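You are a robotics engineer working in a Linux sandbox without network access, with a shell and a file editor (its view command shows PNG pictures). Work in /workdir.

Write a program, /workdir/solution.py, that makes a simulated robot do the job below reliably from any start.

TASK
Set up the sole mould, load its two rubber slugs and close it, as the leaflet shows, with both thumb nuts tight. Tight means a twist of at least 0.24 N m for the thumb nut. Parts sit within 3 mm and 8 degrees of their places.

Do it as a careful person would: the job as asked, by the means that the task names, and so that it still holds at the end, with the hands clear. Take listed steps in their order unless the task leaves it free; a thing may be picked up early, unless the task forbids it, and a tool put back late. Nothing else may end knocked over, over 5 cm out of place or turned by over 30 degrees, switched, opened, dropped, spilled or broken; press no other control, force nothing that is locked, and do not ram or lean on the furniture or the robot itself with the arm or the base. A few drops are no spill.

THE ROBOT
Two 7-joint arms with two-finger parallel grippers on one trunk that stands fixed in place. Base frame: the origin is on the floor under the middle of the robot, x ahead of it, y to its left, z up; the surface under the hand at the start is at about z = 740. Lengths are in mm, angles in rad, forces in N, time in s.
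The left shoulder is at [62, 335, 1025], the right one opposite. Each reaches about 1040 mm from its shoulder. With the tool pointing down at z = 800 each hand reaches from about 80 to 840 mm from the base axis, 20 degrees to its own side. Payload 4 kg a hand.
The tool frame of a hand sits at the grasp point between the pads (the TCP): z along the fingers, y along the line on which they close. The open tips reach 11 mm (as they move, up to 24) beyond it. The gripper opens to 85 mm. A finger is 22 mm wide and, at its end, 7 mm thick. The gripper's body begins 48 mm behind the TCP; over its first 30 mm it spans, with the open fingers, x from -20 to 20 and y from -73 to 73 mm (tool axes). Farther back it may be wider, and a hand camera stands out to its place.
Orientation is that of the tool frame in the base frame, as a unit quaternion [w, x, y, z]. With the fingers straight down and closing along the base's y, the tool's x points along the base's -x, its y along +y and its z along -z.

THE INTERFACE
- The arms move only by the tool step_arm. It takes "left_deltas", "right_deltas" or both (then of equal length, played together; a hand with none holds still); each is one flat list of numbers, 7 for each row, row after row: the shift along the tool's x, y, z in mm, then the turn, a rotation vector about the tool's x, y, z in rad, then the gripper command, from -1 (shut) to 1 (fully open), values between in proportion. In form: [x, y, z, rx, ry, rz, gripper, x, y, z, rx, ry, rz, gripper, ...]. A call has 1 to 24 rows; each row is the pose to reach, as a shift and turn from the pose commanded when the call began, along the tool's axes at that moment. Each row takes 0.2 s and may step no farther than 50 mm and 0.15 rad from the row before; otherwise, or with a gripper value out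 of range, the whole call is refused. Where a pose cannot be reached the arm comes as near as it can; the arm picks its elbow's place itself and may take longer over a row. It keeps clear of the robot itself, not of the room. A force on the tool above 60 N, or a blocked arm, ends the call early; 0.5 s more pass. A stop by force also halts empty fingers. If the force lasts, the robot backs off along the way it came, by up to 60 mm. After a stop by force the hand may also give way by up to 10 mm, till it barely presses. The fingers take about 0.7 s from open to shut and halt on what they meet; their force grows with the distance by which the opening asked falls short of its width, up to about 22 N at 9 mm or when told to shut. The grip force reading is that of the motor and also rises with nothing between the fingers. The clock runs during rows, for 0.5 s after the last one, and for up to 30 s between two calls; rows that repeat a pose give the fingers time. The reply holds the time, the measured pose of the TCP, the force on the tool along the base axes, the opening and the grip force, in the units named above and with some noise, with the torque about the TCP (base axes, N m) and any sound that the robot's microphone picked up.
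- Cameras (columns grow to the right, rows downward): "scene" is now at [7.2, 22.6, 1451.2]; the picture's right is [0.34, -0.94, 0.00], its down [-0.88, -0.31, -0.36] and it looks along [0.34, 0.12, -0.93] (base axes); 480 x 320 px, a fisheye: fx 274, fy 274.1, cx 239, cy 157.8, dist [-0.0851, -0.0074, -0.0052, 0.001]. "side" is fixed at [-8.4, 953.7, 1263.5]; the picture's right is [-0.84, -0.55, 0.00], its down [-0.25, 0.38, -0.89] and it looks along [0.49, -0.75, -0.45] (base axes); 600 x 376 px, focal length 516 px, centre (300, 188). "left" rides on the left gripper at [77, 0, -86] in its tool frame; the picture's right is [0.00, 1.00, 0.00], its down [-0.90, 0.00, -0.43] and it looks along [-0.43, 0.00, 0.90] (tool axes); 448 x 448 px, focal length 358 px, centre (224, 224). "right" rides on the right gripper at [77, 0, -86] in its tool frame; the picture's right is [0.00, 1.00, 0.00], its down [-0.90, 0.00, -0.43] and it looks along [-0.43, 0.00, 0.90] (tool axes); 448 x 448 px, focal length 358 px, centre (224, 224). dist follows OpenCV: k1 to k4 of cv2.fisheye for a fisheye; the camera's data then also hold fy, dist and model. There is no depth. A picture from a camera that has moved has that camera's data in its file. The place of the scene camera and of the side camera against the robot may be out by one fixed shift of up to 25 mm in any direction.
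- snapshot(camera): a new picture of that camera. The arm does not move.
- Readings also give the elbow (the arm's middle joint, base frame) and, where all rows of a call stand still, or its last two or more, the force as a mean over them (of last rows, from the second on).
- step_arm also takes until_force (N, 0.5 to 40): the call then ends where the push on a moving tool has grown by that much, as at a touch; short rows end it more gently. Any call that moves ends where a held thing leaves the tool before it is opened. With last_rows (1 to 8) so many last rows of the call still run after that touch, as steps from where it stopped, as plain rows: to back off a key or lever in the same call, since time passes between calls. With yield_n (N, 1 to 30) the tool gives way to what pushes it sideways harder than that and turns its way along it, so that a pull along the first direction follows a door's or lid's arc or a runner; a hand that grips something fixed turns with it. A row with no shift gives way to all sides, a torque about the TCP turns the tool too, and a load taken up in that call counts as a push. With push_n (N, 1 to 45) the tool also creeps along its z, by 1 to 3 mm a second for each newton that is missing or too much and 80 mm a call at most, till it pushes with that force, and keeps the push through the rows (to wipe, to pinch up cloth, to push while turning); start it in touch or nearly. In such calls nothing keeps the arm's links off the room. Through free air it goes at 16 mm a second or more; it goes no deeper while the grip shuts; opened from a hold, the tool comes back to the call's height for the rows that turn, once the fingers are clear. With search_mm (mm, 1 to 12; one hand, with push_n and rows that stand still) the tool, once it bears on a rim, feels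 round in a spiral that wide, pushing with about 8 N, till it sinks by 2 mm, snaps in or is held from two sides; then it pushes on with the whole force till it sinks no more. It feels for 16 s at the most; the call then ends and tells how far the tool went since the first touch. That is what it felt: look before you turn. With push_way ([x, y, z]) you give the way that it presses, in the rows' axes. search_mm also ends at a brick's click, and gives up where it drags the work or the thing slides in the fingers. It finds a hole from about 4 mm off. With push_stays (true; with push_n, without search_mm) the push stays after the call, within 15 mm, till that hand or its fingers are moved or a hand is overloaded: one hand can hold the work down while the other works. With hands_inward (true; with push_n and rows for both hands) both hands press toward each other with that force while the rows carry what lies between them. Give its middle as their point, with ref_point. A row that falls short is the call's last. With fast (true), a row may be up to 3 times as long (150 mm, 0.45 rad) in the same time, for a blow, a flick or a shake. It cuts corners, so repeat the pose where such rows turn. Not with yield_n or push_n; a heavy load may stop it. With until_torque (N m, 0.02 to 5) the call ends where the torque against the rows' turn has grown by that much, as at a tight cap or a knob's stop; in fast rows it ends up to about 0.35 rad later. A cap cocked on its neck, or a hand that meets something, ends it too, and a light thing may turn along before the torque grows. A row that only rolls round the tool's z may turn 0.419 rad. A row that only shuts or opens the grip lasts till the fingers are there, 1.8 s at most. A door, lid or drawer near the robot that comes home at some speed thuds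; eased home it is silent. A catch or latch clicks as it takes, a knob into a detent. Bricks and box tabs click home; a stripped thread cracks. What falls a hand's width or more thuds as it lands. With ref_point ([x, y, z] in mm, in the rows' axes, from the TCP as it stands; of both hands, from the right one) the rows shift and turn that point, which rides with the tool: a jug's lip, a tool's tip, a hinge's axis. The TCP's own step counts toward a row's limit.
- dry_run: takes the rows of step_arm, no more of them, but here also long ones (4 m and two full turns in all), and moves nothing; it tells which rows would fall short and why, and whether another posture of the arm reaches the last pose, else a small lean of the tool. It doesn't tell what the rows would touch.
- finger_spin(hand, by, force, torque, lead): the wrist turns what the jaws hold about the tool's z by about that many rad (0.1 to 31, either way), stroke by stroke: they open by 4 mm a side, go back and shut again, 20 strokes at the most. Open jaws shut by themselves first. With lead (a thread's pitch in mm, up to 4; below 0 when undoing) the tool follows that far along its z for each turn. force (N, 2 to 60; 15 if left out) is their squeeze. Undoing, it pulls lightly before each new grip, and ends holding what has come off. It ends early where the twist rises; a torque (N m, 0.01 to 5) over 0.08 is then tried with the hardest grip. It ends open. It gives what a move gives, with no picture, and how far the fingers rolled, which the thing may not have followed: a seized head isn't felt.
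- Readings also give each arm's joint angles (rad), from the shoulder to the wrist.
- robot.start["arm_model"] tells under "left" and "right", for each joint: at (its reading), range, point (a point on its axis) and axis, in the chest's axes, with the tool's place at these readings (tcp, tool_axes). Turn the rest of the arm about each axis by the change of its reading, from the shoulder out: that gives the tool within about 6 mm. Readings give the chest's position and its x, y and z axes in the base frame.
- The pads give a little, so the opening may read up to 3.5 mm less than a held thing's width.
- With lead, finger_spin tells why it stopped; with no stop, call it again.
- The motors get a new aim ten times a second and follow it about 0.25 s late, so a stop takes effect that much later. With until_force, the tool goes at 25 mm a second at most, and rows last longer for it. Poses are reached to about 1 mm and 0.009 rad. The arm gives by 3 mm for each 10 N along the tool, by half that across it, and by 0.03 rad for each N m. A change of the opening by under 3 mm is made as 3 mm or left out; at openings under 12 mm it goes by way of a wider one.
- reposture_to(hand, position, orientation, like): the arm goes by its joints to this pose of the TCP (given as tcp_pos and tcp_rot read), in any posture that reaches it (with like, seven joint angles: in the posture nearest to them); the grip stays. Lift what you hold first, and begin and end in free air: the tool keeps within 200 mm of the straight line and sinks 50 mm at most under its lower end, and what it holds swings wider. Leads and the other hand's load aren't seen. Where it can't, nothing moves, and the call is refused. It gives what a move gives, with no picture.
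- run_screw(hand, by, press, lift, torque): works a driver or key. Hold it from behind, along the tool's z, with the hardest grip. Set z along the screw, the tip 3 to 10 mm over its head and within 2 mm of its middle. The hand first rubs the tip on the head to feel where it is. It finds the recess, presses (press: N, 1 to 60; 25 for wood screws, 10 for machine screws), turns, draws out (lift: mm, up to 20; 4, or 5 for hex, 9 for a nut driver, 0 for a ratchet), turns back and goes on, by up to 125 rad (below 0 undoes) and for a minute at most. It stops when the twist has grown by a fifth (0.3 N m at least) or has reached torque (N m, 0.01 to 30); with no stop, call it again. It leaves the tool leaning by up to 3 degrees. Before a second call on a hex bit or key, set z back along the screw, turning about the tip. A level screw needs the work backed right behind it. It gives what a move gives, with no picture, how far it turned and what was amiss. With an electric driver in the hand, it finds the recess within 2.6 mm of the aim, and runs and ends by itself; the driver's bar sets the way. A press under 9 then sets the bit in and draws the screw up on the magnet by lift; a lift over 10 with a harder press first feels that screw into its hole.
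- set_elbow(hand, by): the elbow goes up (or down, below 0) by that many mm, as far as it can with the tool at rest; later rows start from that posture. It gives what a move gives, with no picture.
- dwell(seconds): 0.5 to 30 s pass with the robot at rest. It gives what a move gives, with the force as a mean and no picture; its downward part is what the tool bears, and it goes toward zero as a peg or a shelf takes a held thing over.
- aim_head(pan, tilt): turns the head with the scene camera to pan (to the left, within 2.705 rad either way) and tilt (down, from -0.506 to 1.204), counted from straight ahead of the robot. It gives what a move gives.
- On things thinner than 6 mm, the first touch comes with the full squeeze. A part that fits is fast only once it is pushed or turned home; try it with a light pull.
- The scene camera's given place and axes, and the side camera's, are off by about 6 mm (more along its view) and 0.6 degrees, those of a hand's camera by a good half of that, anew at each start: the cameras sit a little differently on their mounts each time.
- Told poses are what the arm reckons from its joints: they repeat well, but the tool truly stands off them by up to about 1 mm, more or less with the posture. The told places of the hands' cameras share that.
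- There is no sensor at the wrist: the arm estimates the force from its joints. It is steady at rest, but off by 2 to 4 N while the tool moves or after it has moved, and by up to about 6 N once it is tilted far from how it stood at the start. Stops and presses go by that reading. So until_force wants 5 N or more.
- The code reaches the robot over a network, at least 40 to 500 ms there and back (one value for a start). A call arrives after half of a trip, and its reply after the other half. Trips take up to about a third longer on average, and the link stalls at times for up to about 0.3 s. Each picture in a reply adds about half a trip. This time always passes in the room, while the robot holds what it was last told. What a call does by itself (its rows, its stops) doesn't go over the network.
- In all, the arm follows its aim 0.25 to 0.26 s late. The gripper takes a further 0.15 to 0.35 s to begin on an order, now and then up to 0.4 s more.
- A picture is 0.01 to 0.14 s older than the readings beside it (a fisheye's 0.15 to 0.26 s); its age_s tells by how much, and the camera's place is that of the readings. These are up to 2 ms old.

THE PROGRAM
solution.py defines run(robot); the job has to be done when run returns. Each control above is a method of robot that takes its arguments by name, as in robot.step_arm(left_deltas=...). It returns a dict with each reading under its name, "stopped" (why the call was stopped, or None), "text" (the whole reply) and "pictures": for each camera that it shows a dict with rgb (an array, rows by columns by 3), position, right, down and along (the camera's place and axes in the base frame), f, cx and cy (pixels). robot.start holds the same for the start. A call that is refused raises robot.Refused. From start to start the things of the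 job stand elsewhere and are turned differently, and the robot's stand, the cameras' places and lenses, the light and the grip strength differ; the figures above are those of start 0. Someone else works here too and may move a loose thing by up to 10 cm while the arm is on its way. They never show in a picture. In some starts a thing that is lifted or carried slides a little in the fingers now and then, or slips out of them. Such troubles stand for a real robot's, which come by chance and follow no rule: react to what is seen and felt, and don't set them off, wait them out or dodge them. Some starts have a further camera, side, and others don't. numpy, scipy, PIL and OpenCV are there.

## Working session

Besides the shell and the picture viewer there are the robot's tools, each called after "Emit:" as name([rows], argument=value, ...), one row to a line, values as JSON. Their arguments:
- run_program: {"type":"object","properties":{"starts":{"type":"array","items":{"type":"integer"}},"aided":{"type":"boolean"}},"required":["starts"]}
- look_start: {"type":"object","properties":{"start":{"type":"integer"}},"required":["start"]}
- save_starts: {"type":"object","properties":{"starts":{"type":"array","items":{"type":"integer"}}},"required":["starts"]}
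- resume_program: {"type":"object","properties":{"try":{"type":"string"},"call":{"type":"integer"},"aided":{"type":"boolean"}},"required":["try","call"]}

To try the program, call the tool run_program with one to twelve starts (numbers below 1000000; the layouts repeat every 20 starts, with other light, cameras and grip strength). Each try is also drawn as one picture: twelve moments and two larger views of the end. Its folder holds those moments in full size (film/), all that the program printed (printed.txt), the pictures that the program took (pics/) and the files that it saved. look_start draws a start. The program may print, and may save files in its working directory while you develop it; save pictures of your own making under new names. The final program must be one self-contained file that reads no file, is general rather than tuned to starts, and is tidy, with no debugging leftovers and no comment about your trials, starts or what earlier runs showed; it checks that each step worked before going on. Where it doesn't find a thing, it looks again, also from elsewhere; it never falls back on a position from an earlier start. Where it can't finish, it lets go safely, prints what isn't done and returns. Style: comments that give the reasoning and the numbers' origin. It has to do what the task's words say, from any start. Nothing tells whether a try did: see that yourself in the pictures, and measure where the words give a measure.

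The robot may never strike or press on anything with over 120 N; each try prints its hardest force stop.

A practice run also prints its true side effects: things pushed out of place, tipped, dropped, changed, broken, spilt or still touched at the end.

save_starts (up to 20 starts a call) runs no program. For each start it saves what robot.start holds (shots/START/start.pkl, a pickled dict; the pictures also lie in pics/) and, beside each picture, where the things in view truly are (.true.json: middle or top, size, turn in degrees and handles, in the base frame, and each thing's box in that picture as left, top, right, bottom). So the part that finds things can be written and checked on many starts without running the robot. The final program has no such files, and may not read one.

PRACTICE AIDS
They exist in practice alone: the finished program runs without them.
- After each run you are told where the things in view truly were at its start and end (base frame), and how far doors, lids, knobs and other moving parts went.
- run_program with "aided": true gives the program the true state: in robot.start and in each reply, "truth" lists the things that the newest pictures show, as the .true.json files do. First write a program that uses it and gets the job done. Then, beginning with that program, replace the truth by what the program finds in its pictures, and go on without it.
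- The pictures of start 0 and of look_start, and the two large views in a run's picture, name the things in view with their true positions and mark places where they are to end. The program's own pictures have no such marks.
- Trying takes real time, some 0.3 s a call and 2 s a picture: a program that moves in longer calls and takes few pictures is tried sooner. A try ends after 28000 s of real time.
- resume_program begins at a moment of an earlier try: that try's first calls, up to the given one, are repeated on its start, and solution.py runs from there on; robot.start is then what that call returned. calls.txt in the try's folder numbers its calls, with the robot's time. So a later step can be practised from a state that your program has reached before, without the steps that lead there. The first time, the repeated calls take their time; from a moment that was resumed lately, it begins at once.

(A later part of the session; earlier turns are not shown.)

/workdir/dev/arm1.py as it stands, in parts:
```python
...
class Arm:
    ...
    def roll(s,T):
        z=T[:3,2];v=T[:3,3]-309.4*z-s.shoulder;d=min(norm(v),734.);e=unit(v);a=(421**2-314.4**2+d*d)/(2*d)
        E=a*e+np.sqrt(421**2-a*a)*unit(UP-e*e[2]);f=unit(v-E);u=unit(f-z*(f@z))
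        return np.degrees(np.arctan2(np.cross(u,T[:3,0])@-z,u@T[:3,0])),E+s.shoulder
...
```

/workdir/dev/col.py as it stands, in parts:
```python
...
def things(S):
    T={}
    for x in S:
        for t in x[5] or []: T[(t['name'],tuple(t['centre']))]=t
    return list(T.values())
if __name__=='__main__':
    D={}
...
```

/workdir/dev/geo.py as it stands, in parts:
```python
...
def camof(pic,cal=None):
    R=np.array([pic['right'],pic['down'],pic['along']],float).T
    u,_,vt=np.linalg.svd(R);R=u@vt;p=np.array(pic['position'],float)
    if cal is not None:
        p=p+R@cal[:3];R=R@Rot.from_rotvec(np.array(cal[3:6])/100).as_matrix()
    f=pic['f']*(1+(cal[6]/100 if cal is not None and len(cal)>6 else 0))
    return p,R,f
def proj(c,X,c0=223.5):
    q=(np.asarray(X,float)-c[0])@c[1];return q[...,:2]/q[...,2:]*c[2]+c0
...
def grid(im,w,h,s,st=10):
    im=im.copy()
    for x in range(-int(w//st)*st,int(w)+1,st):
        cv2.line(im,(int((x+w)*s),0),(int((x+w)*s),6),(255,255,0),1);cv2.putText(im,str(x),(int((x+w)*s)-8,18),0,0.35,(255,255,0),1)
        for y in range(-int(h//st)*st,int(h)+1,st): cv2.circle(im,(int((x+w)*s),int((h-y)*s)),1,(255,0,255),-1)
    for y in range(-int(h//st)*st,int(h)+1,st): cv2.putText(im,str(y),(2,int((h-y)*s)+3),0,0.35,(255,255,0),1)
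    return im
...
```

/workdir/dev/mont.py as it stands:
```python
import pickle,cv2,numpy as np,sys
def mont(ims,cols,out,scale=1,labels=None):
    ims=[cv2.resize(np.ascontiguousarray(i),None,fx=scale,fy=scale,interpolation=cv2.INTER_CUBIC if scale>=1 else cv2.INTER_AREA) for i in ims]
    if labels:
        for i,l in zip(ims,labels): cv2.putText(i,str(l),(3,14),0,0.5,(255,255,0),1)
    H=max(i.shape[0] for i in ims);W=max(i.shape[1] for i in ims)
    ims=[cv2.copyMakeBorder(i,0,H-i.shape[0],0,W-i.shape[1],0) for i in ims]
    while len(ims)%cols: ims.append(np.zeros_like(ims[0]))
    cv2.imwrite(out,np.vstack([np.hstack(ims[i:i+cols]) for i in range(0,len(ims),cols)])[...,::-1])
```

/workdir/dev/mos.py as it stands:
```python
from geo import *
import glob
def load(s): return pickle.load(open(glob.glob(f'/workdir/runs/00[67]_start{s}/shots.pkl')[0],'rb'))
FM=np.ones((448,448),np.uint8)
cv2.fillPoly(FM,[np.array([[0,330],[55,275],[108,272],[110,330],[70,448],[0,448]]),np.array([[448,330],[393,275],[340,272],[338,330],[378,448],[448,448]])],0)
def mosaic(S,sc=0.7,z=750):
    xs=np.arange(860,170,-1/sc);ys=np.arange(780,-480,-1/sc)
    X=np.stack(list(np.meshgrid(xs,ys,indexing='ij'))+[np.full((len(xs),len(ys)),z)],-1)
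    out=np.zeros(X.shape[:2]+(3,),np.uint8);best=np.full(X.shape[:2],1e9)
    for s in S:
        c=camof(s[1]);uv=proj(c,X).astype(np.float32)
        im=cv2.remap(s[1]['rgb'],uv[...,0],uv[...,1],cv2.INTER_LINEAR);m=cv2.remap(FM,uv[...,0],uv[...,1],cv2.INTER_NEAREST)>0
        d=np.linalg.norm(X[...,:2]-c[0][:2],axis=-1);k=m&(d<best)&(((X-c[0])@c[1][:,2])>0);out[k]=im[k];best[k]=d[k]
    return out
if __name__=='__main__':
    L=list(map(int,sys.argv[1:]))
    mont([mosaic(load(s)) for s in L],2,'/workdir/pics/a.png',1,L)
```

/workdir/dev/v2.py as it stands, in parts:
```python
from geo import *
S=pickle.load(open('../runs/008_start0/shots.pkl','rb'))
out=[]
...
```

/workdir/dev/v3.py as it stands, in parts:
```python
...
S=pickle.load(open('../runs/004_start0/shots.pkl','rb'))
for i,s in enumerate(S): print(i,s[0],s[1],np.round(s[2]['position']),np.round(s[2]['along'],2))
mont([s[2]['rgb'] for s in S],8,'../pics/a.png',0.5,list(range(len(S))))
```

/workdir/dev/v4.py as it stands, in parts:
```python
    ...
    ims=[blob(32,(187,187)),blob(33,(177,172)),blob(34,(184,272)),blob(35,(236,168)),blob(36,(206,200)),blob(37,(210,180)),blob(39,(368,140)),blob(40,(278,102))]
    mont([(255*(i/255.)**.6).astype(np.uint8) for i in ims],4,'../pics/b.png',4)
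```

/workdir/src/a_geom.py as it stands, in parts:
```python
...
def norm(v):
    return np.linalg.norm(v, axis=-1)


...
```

View /workdir/pics/a.png

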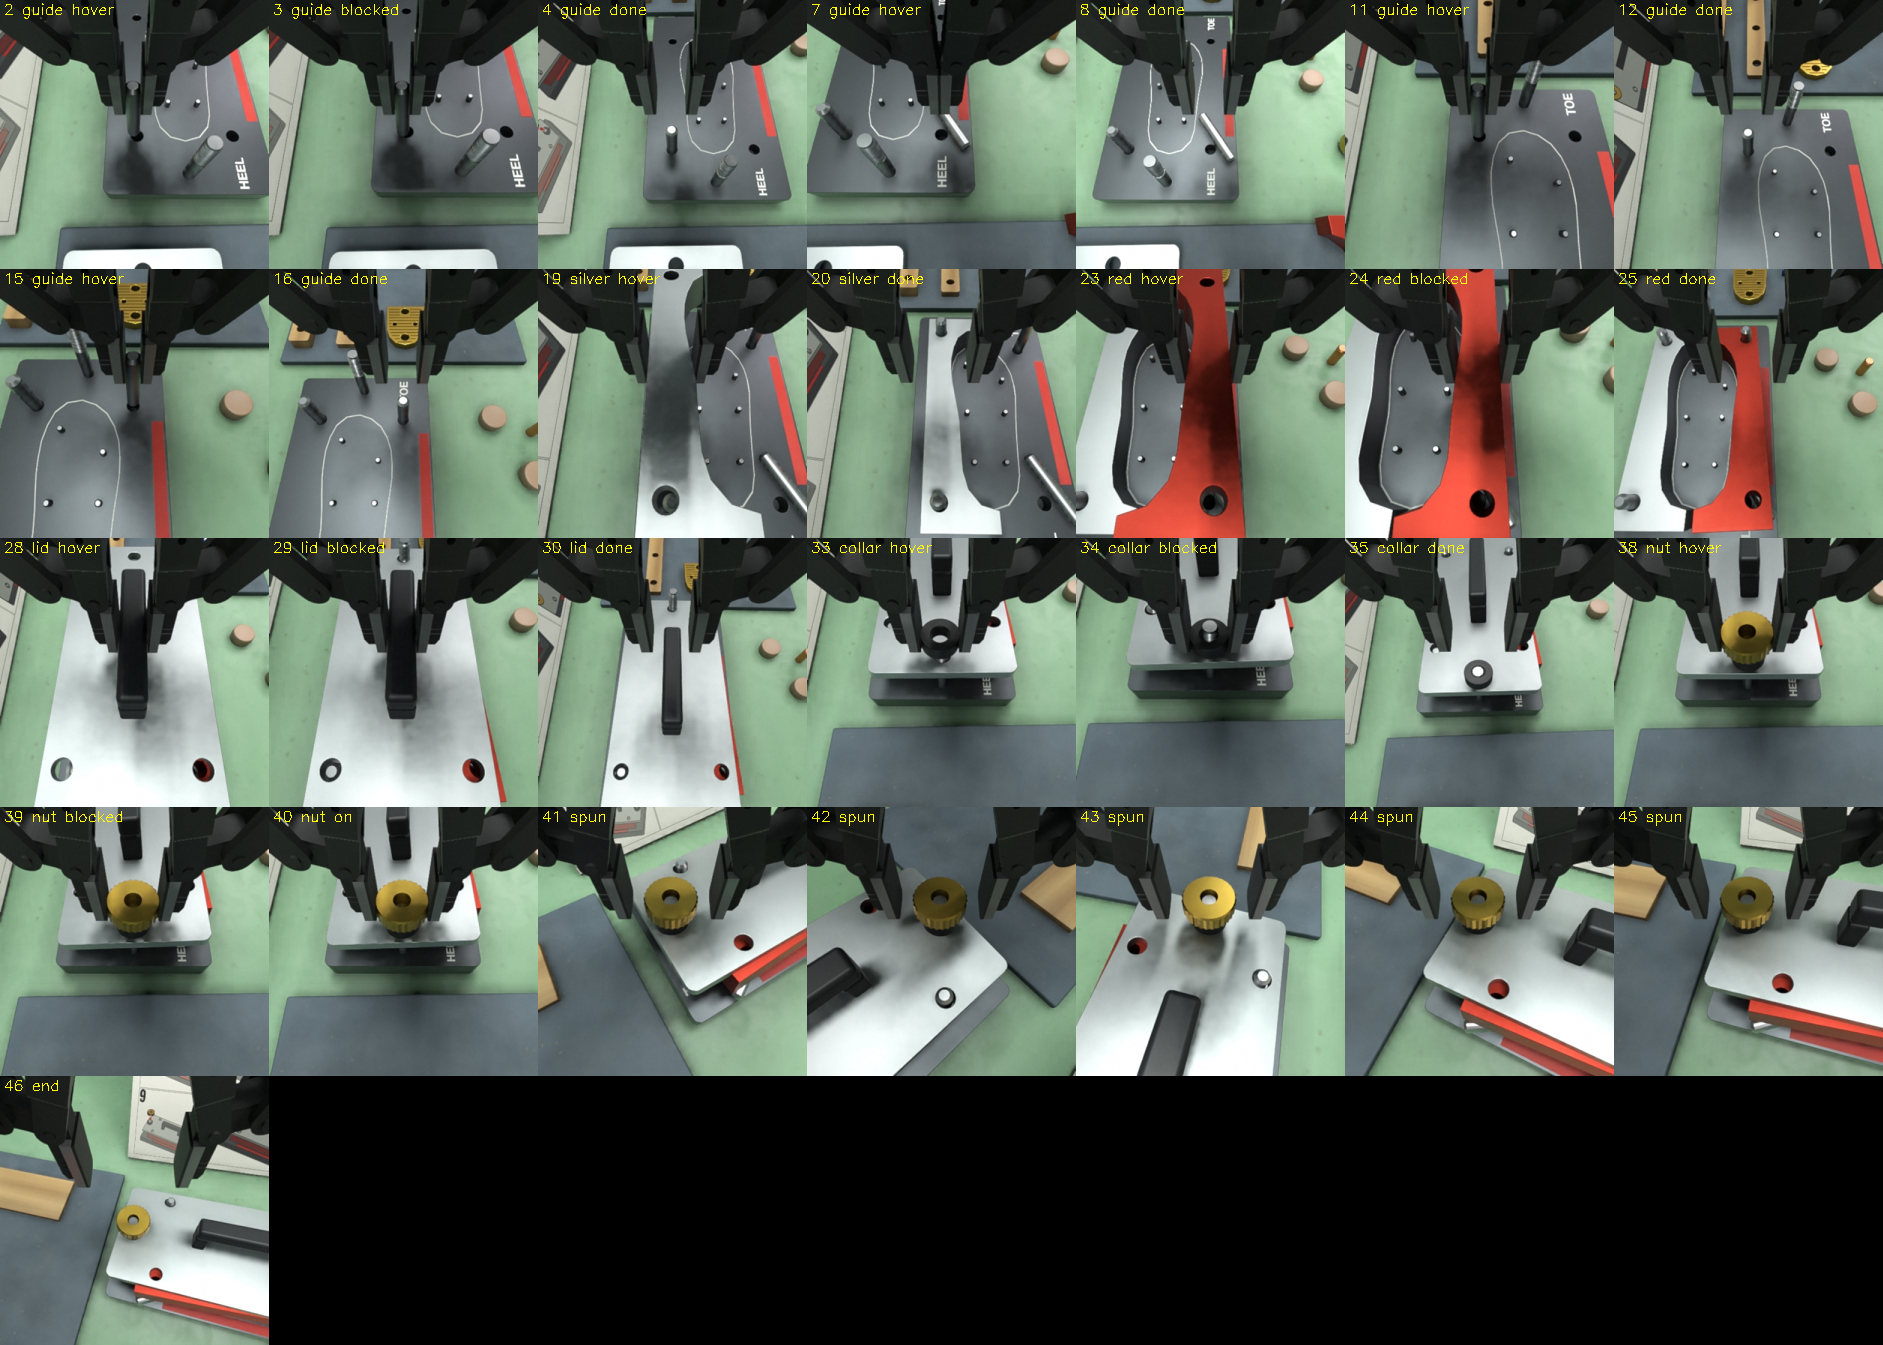

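```bash
cd /workdir && sed -n 20,40p runs/009_start0/calls.txt | cut -c1-330; ls runs/009_start0; tail -c 3000 runs/009_start0/printed.txt | head -c 600; grep -n "nut grip" -A7 runs/009_start0/printed.txt | cut -c1-400; cd dev; python3 - <<'E'
from geo import *
S=pickle.load(open('../runs/009_start0/shots.pkl','rb'))
k=[0,1,2,6,7,8]
mont([S[i][2]['rgb'][::-1,::-1] for i in k],3,'../pics/a.png',1.3,[f'{i} {S[i][0]}' for i in k])
E
```

```text
20 30.8 s step_arm
21 31.8 s step_arm
22 31.8 s snapshot
23 32.8 s step_arm
24 33.6 s step_arm
25 36.0 s step_arm
26 37.0 s step_arm
27 38.0 s step_arm
28 38.9 s step_arm
29 39.0 s snapshot
30 40.4 s step_arm
31 41.8 s step_arm
32 42.7 s step_arm
33 42.8 s snapshot
34 43.8 s step_arm
35 46.1 s step_arm
36 47.3 s step_arm
37 47.4 s snapshot
38 50.2 s step_arm
39 51.3 s step_arm
40 52.3 s step_arm
calls.txt
film
film.png
pics
printed.txt
shots.pkl
solution.py

elbow [ 235.   271.  1403.1] [ 231.9  318.1 1409. ] [ 233.  332. 1410.] (np.float64(1.0816653826392326), np.float64(0.2292174268283033)) 222.9
 hover 224.1 [490.  326.1 858.2] F [-1.4 -0.7  0.4] M [ 0.1 -0.3  0.1] w 31.3 21.3  []
   err [-0.5  0.1 -0.4]
 down 226.5 [489.8 324.6 845.6] F [-1.3 -1.7 -0.5] M [-0.3 -0.3 -0. ] w 30.8 21.7 stopped in row 8 (left hand): the force on the tool changed by as much []
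   left [-0.7 -1.4  9. ]
[('stopped', None), ('time_s', 227.5), ('pictures', {})]
 search 227.5 [489.9 324.6 845.5] F [-6.2 -1.9 12.1] M [-0.2 -0.2 -0. ] w 30.8 21.5  []
   left [-0.6 -1.4 81:nut grip 217.6 [295.2 281.8 768.5] F [-3.2 -0.1  0.7] M [-0.1 -0.5  0.1] w 31.3 21.7  []
82- lifted 218.5 [295.6 281.8 798.4] F [-1.2 -1.3 -2.3] M [ 0.  -0.3 -0.1] w 31.3 21.7  []
83-elbow [ 235.   271.  1403.1] [ 231.9  318.1 1409. ] [ 233.  332. 1410.] (np.float64(1.0816653826392326), np.float64(0.2292174268283033)) 222.9
84- hover 224.1 [490.  326.1 858.2] F [-1.4 -0.7  0.4] M [ 0.1 -0.3  0.1] w 31.3 21.3  []
85-   err [-0.5  0.1 -0.4]
86- down 226.5 [489.8 324.6 845.6] F [-1.3 -1.7 -0.5] M [-0.3 -0.3 -0. ] w 30.8 21.7 stopped in row 8 (left hand): the force on the tool changed by as much []
87-   left [-0.7 -1.4  9. ]
88-[('stopped', None), ('time_s', 227.5), ('pictures', {})]
```

View /workdir/pics/a.png

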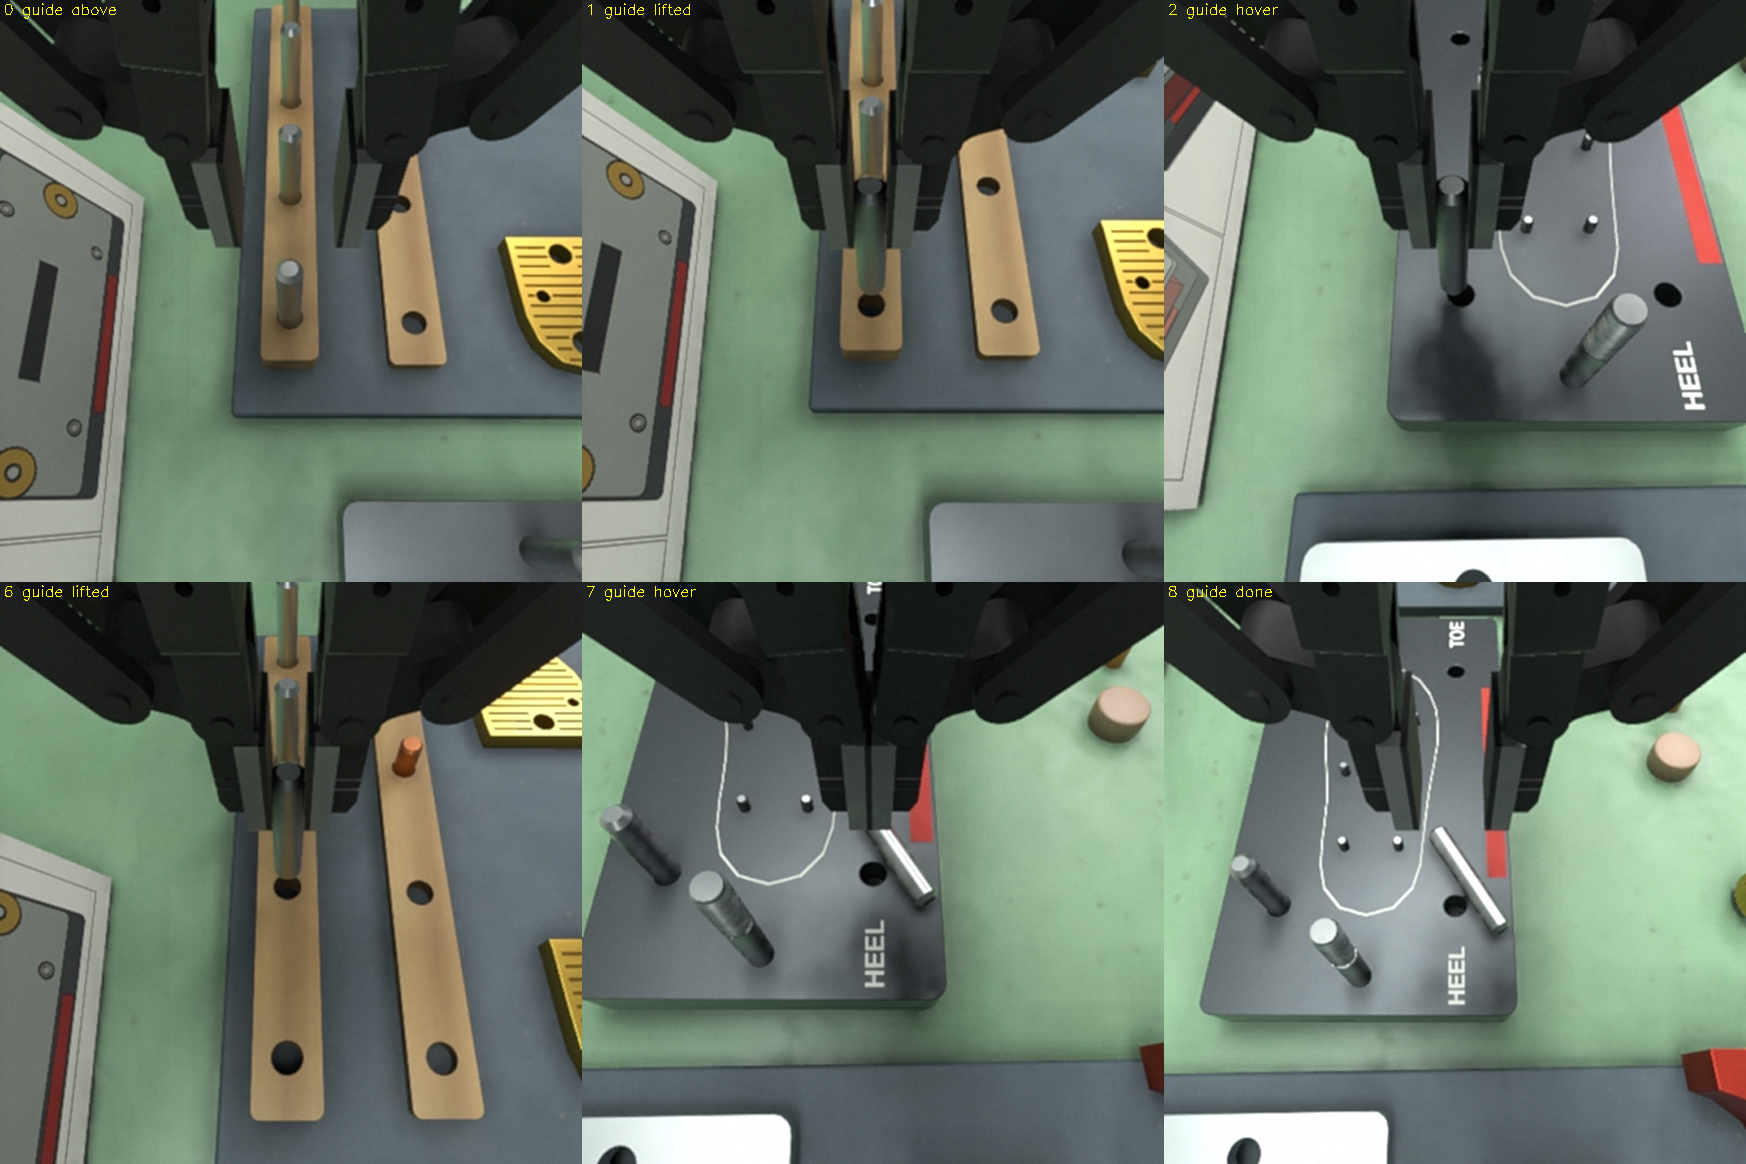

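```bash
cd /workdir
cd dev && cat > ed.py <<'E'
from mos import *
from col import white
def edges(rgb):
    im=cv2.GaussianBlur(rgb.astype(np.float32),(0,0),0.7)
    gx=cv2.Scharr(im,-1,1,0)/32;gy=cv2.Scharr(im,-1,0,1)/32
    J=np.stack([(gx*gx).sum(2),(gx*gy).sum(2),(gy*gy).sum(2)],-1)
    a,b=J[...,0]-J[...,2],2*J[...,1]
    mag=np.sqrt((J[...,0]+J[...,2]+np.hypot(a,b))/2)
    Js=cv2.GaussianBlur(np.dstack([a,b]),(0,0),1.0)
    ang=np.arctan2(Js[...,1],Js[...,0])/2;coh=np.sqrt(np.hypot(Js[...,0],Js[...,1]))
    v,u=np.mgrid[:448,:448].astype(np.float32);nx,ny=np.cos(ang),np.sin(ang)
    f=cv2.remap(mag,u+nx,v+ny,cv2.INTER_LINEAR);k=cv2.remap(mag,u-nx,v-ny,cv2.INTER_LINEAR)
    noise=np.median(coh)
    thr=2.0*noise+0.012*im.mean(2)
    on=(mag>f)&(mag>=k)&(coh>thr)
    n,lab,st,_=cv2.connectedComponentsWithStats(on.astype(np.uint8))
    on&=st[lab,4]>=5
    return on,noise
if __name__=='__main__':
    S9=pickle.load(open('../runs/009_start0/shots.pkl','rb'))
    def best(s,p):
        S=load(s);return min(S,key=lambda x:np.linalg.norm(proj(camof(x[1]),p)-224))[1]['rgb']
    ims=[best(3,(340,-180,755)),best(8,(430,-80,755)),best(6,(600,600,755)),best(18,(500,-200,755)),S9[2][2]['rgb'],S9[33][2]['rgb'],S9[19][2]['rgb'],S9[7][2]['rgb']]
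    out=[]
    for im in ims:
        on,n=edges(im);print(n,on.sum());o=(255*(im/255.)**.8).astype(np.uint8);o[on]=(255,0,255);out.append(o)
    mont(out,4,'../pics/a.png')
E
python3 ed.py
```

```text
1.0311619 11648
1.8844926 11910
1.569273 6297
1.4645776 6634
1.3868661 11014
1.1212013 9411
1.309175 10131
1.1787217 9575
```

View /workdir/pics/a.png

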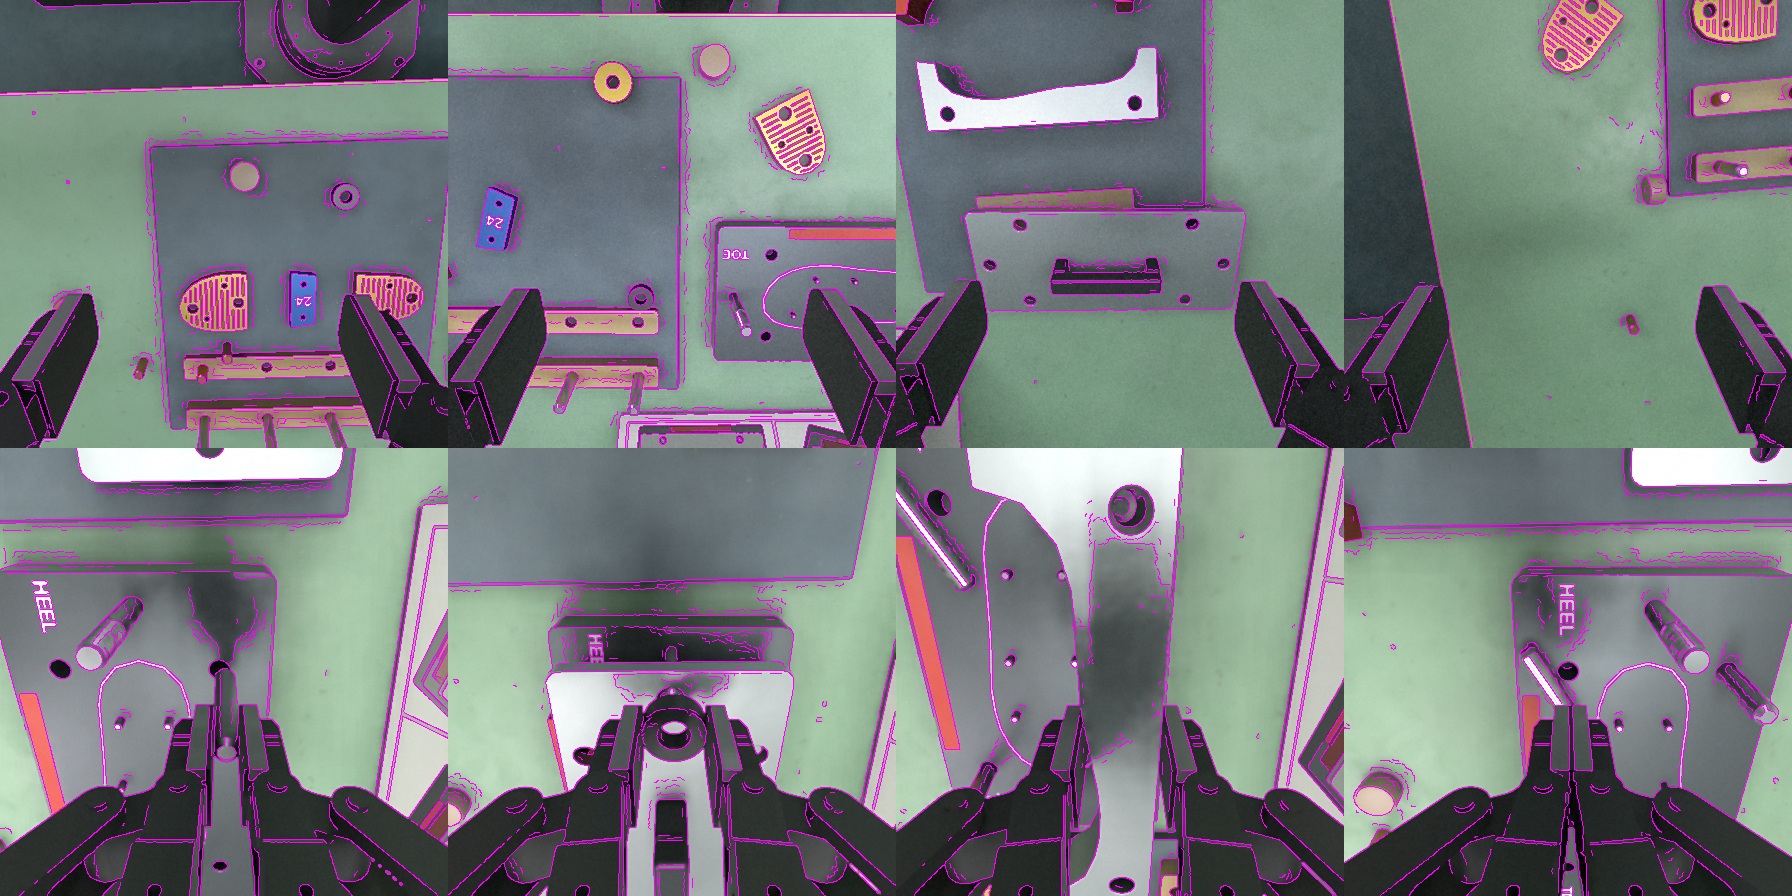

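```bash
cd /workdir/dev && cat > v6.py <<'E'
from mos import *
from col import things
def basepos(S):
    g=sorted([t['centre'] for t in things(S) if t['name']=='guide pin'],key=lambda c:-c[1])[0];return g[0]-84.5,g[1]+194
def om(S,ctr,w,h,s,st=20,yaw=-90):
    a=np.radians(yaw);ex=np.array([np.cos(a),np.sin(a),0]);ey=np.array([-np.sin(a),np.cos(a),0])
    xs=np.arange(-w*s,w*s+1)/s;ys=-np.arange(-h*s,h*s+1)/s
    X=np.array(ctr,float)+xs[None,:,None]*ex+ys[:,None,None]*ey
    out=np.zeros(X.shape[:2]+(3,),np.uint8);best=np.full(X.shape[:2],1e9)
    for x in S:
        c=camof(x[1]);uv=proj(c,X).astype(np.float32)
        im=cv2.remap(x[1]['rgb'],uv[...,0],uv[...,1],cv2.INTER_CUBIC);m=cv2.remap(FM,uv[...,0],uv[...,1],cv2.INTER_NEAREST)>0
        d=np.linalg.norm(X[...,:2]-c[0][:2],axis=-1);k=m&(d<best);out[k]=im[k];best[k]=d[k]
    return grid(out,w,h,s,st)
if __name__=='__main__':
    S=load(2);bx,by=basepos(S);a=om(S,(bx-40,by-290,749),160,170,2.5)
    S=load(7);bx,by=basepos(S);b=om(S,(bx-40,by+290,749),160,170,2.5)
    mont([a,b],2,'../pics/a.png')
    S9=pickle.load(open('../runs/009_start0/shots.pkl','rb'));S8=pickle.load(open('../runs/008_start0/shots.pkl','rb'))
    def crop(pic,p,r=40):
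        u,v=proj(camof(pic),p).astype(int);return (255*(cv2.getRectSubPix(pic['rgb'],(2*r,2*r),(float(u),float(v)))/255.)**.7).astype(np.uint8)
    def near(s,p): return min(load(s),key=lambda x:np.linalg.norm((np.array(x[1]['position'])-p)[:2]))[1]
    ims=[crop(S9[7][2],(440,282,769),56),crop(S9[8][2],(440,282,769),56),crop(S9[7][2],(530,294,790),56),crop(S9[1][2],(575,26,805),56),
      crop(near(9,(569,78,745)),(569,78,745),28).repeat(2,0).repeat(2,1),crop(near(15,(276,-128,745)),(276,-128,745),28).repeat(2,0).repeat(2,1),crop(S8[17][2],(315,152,782),56),crop(S8[16][2],(315,152,752),56)]
    mont(ims,4,'../pics/b.png',4)
E
python3 v6.py
```

```text
(no output)
```

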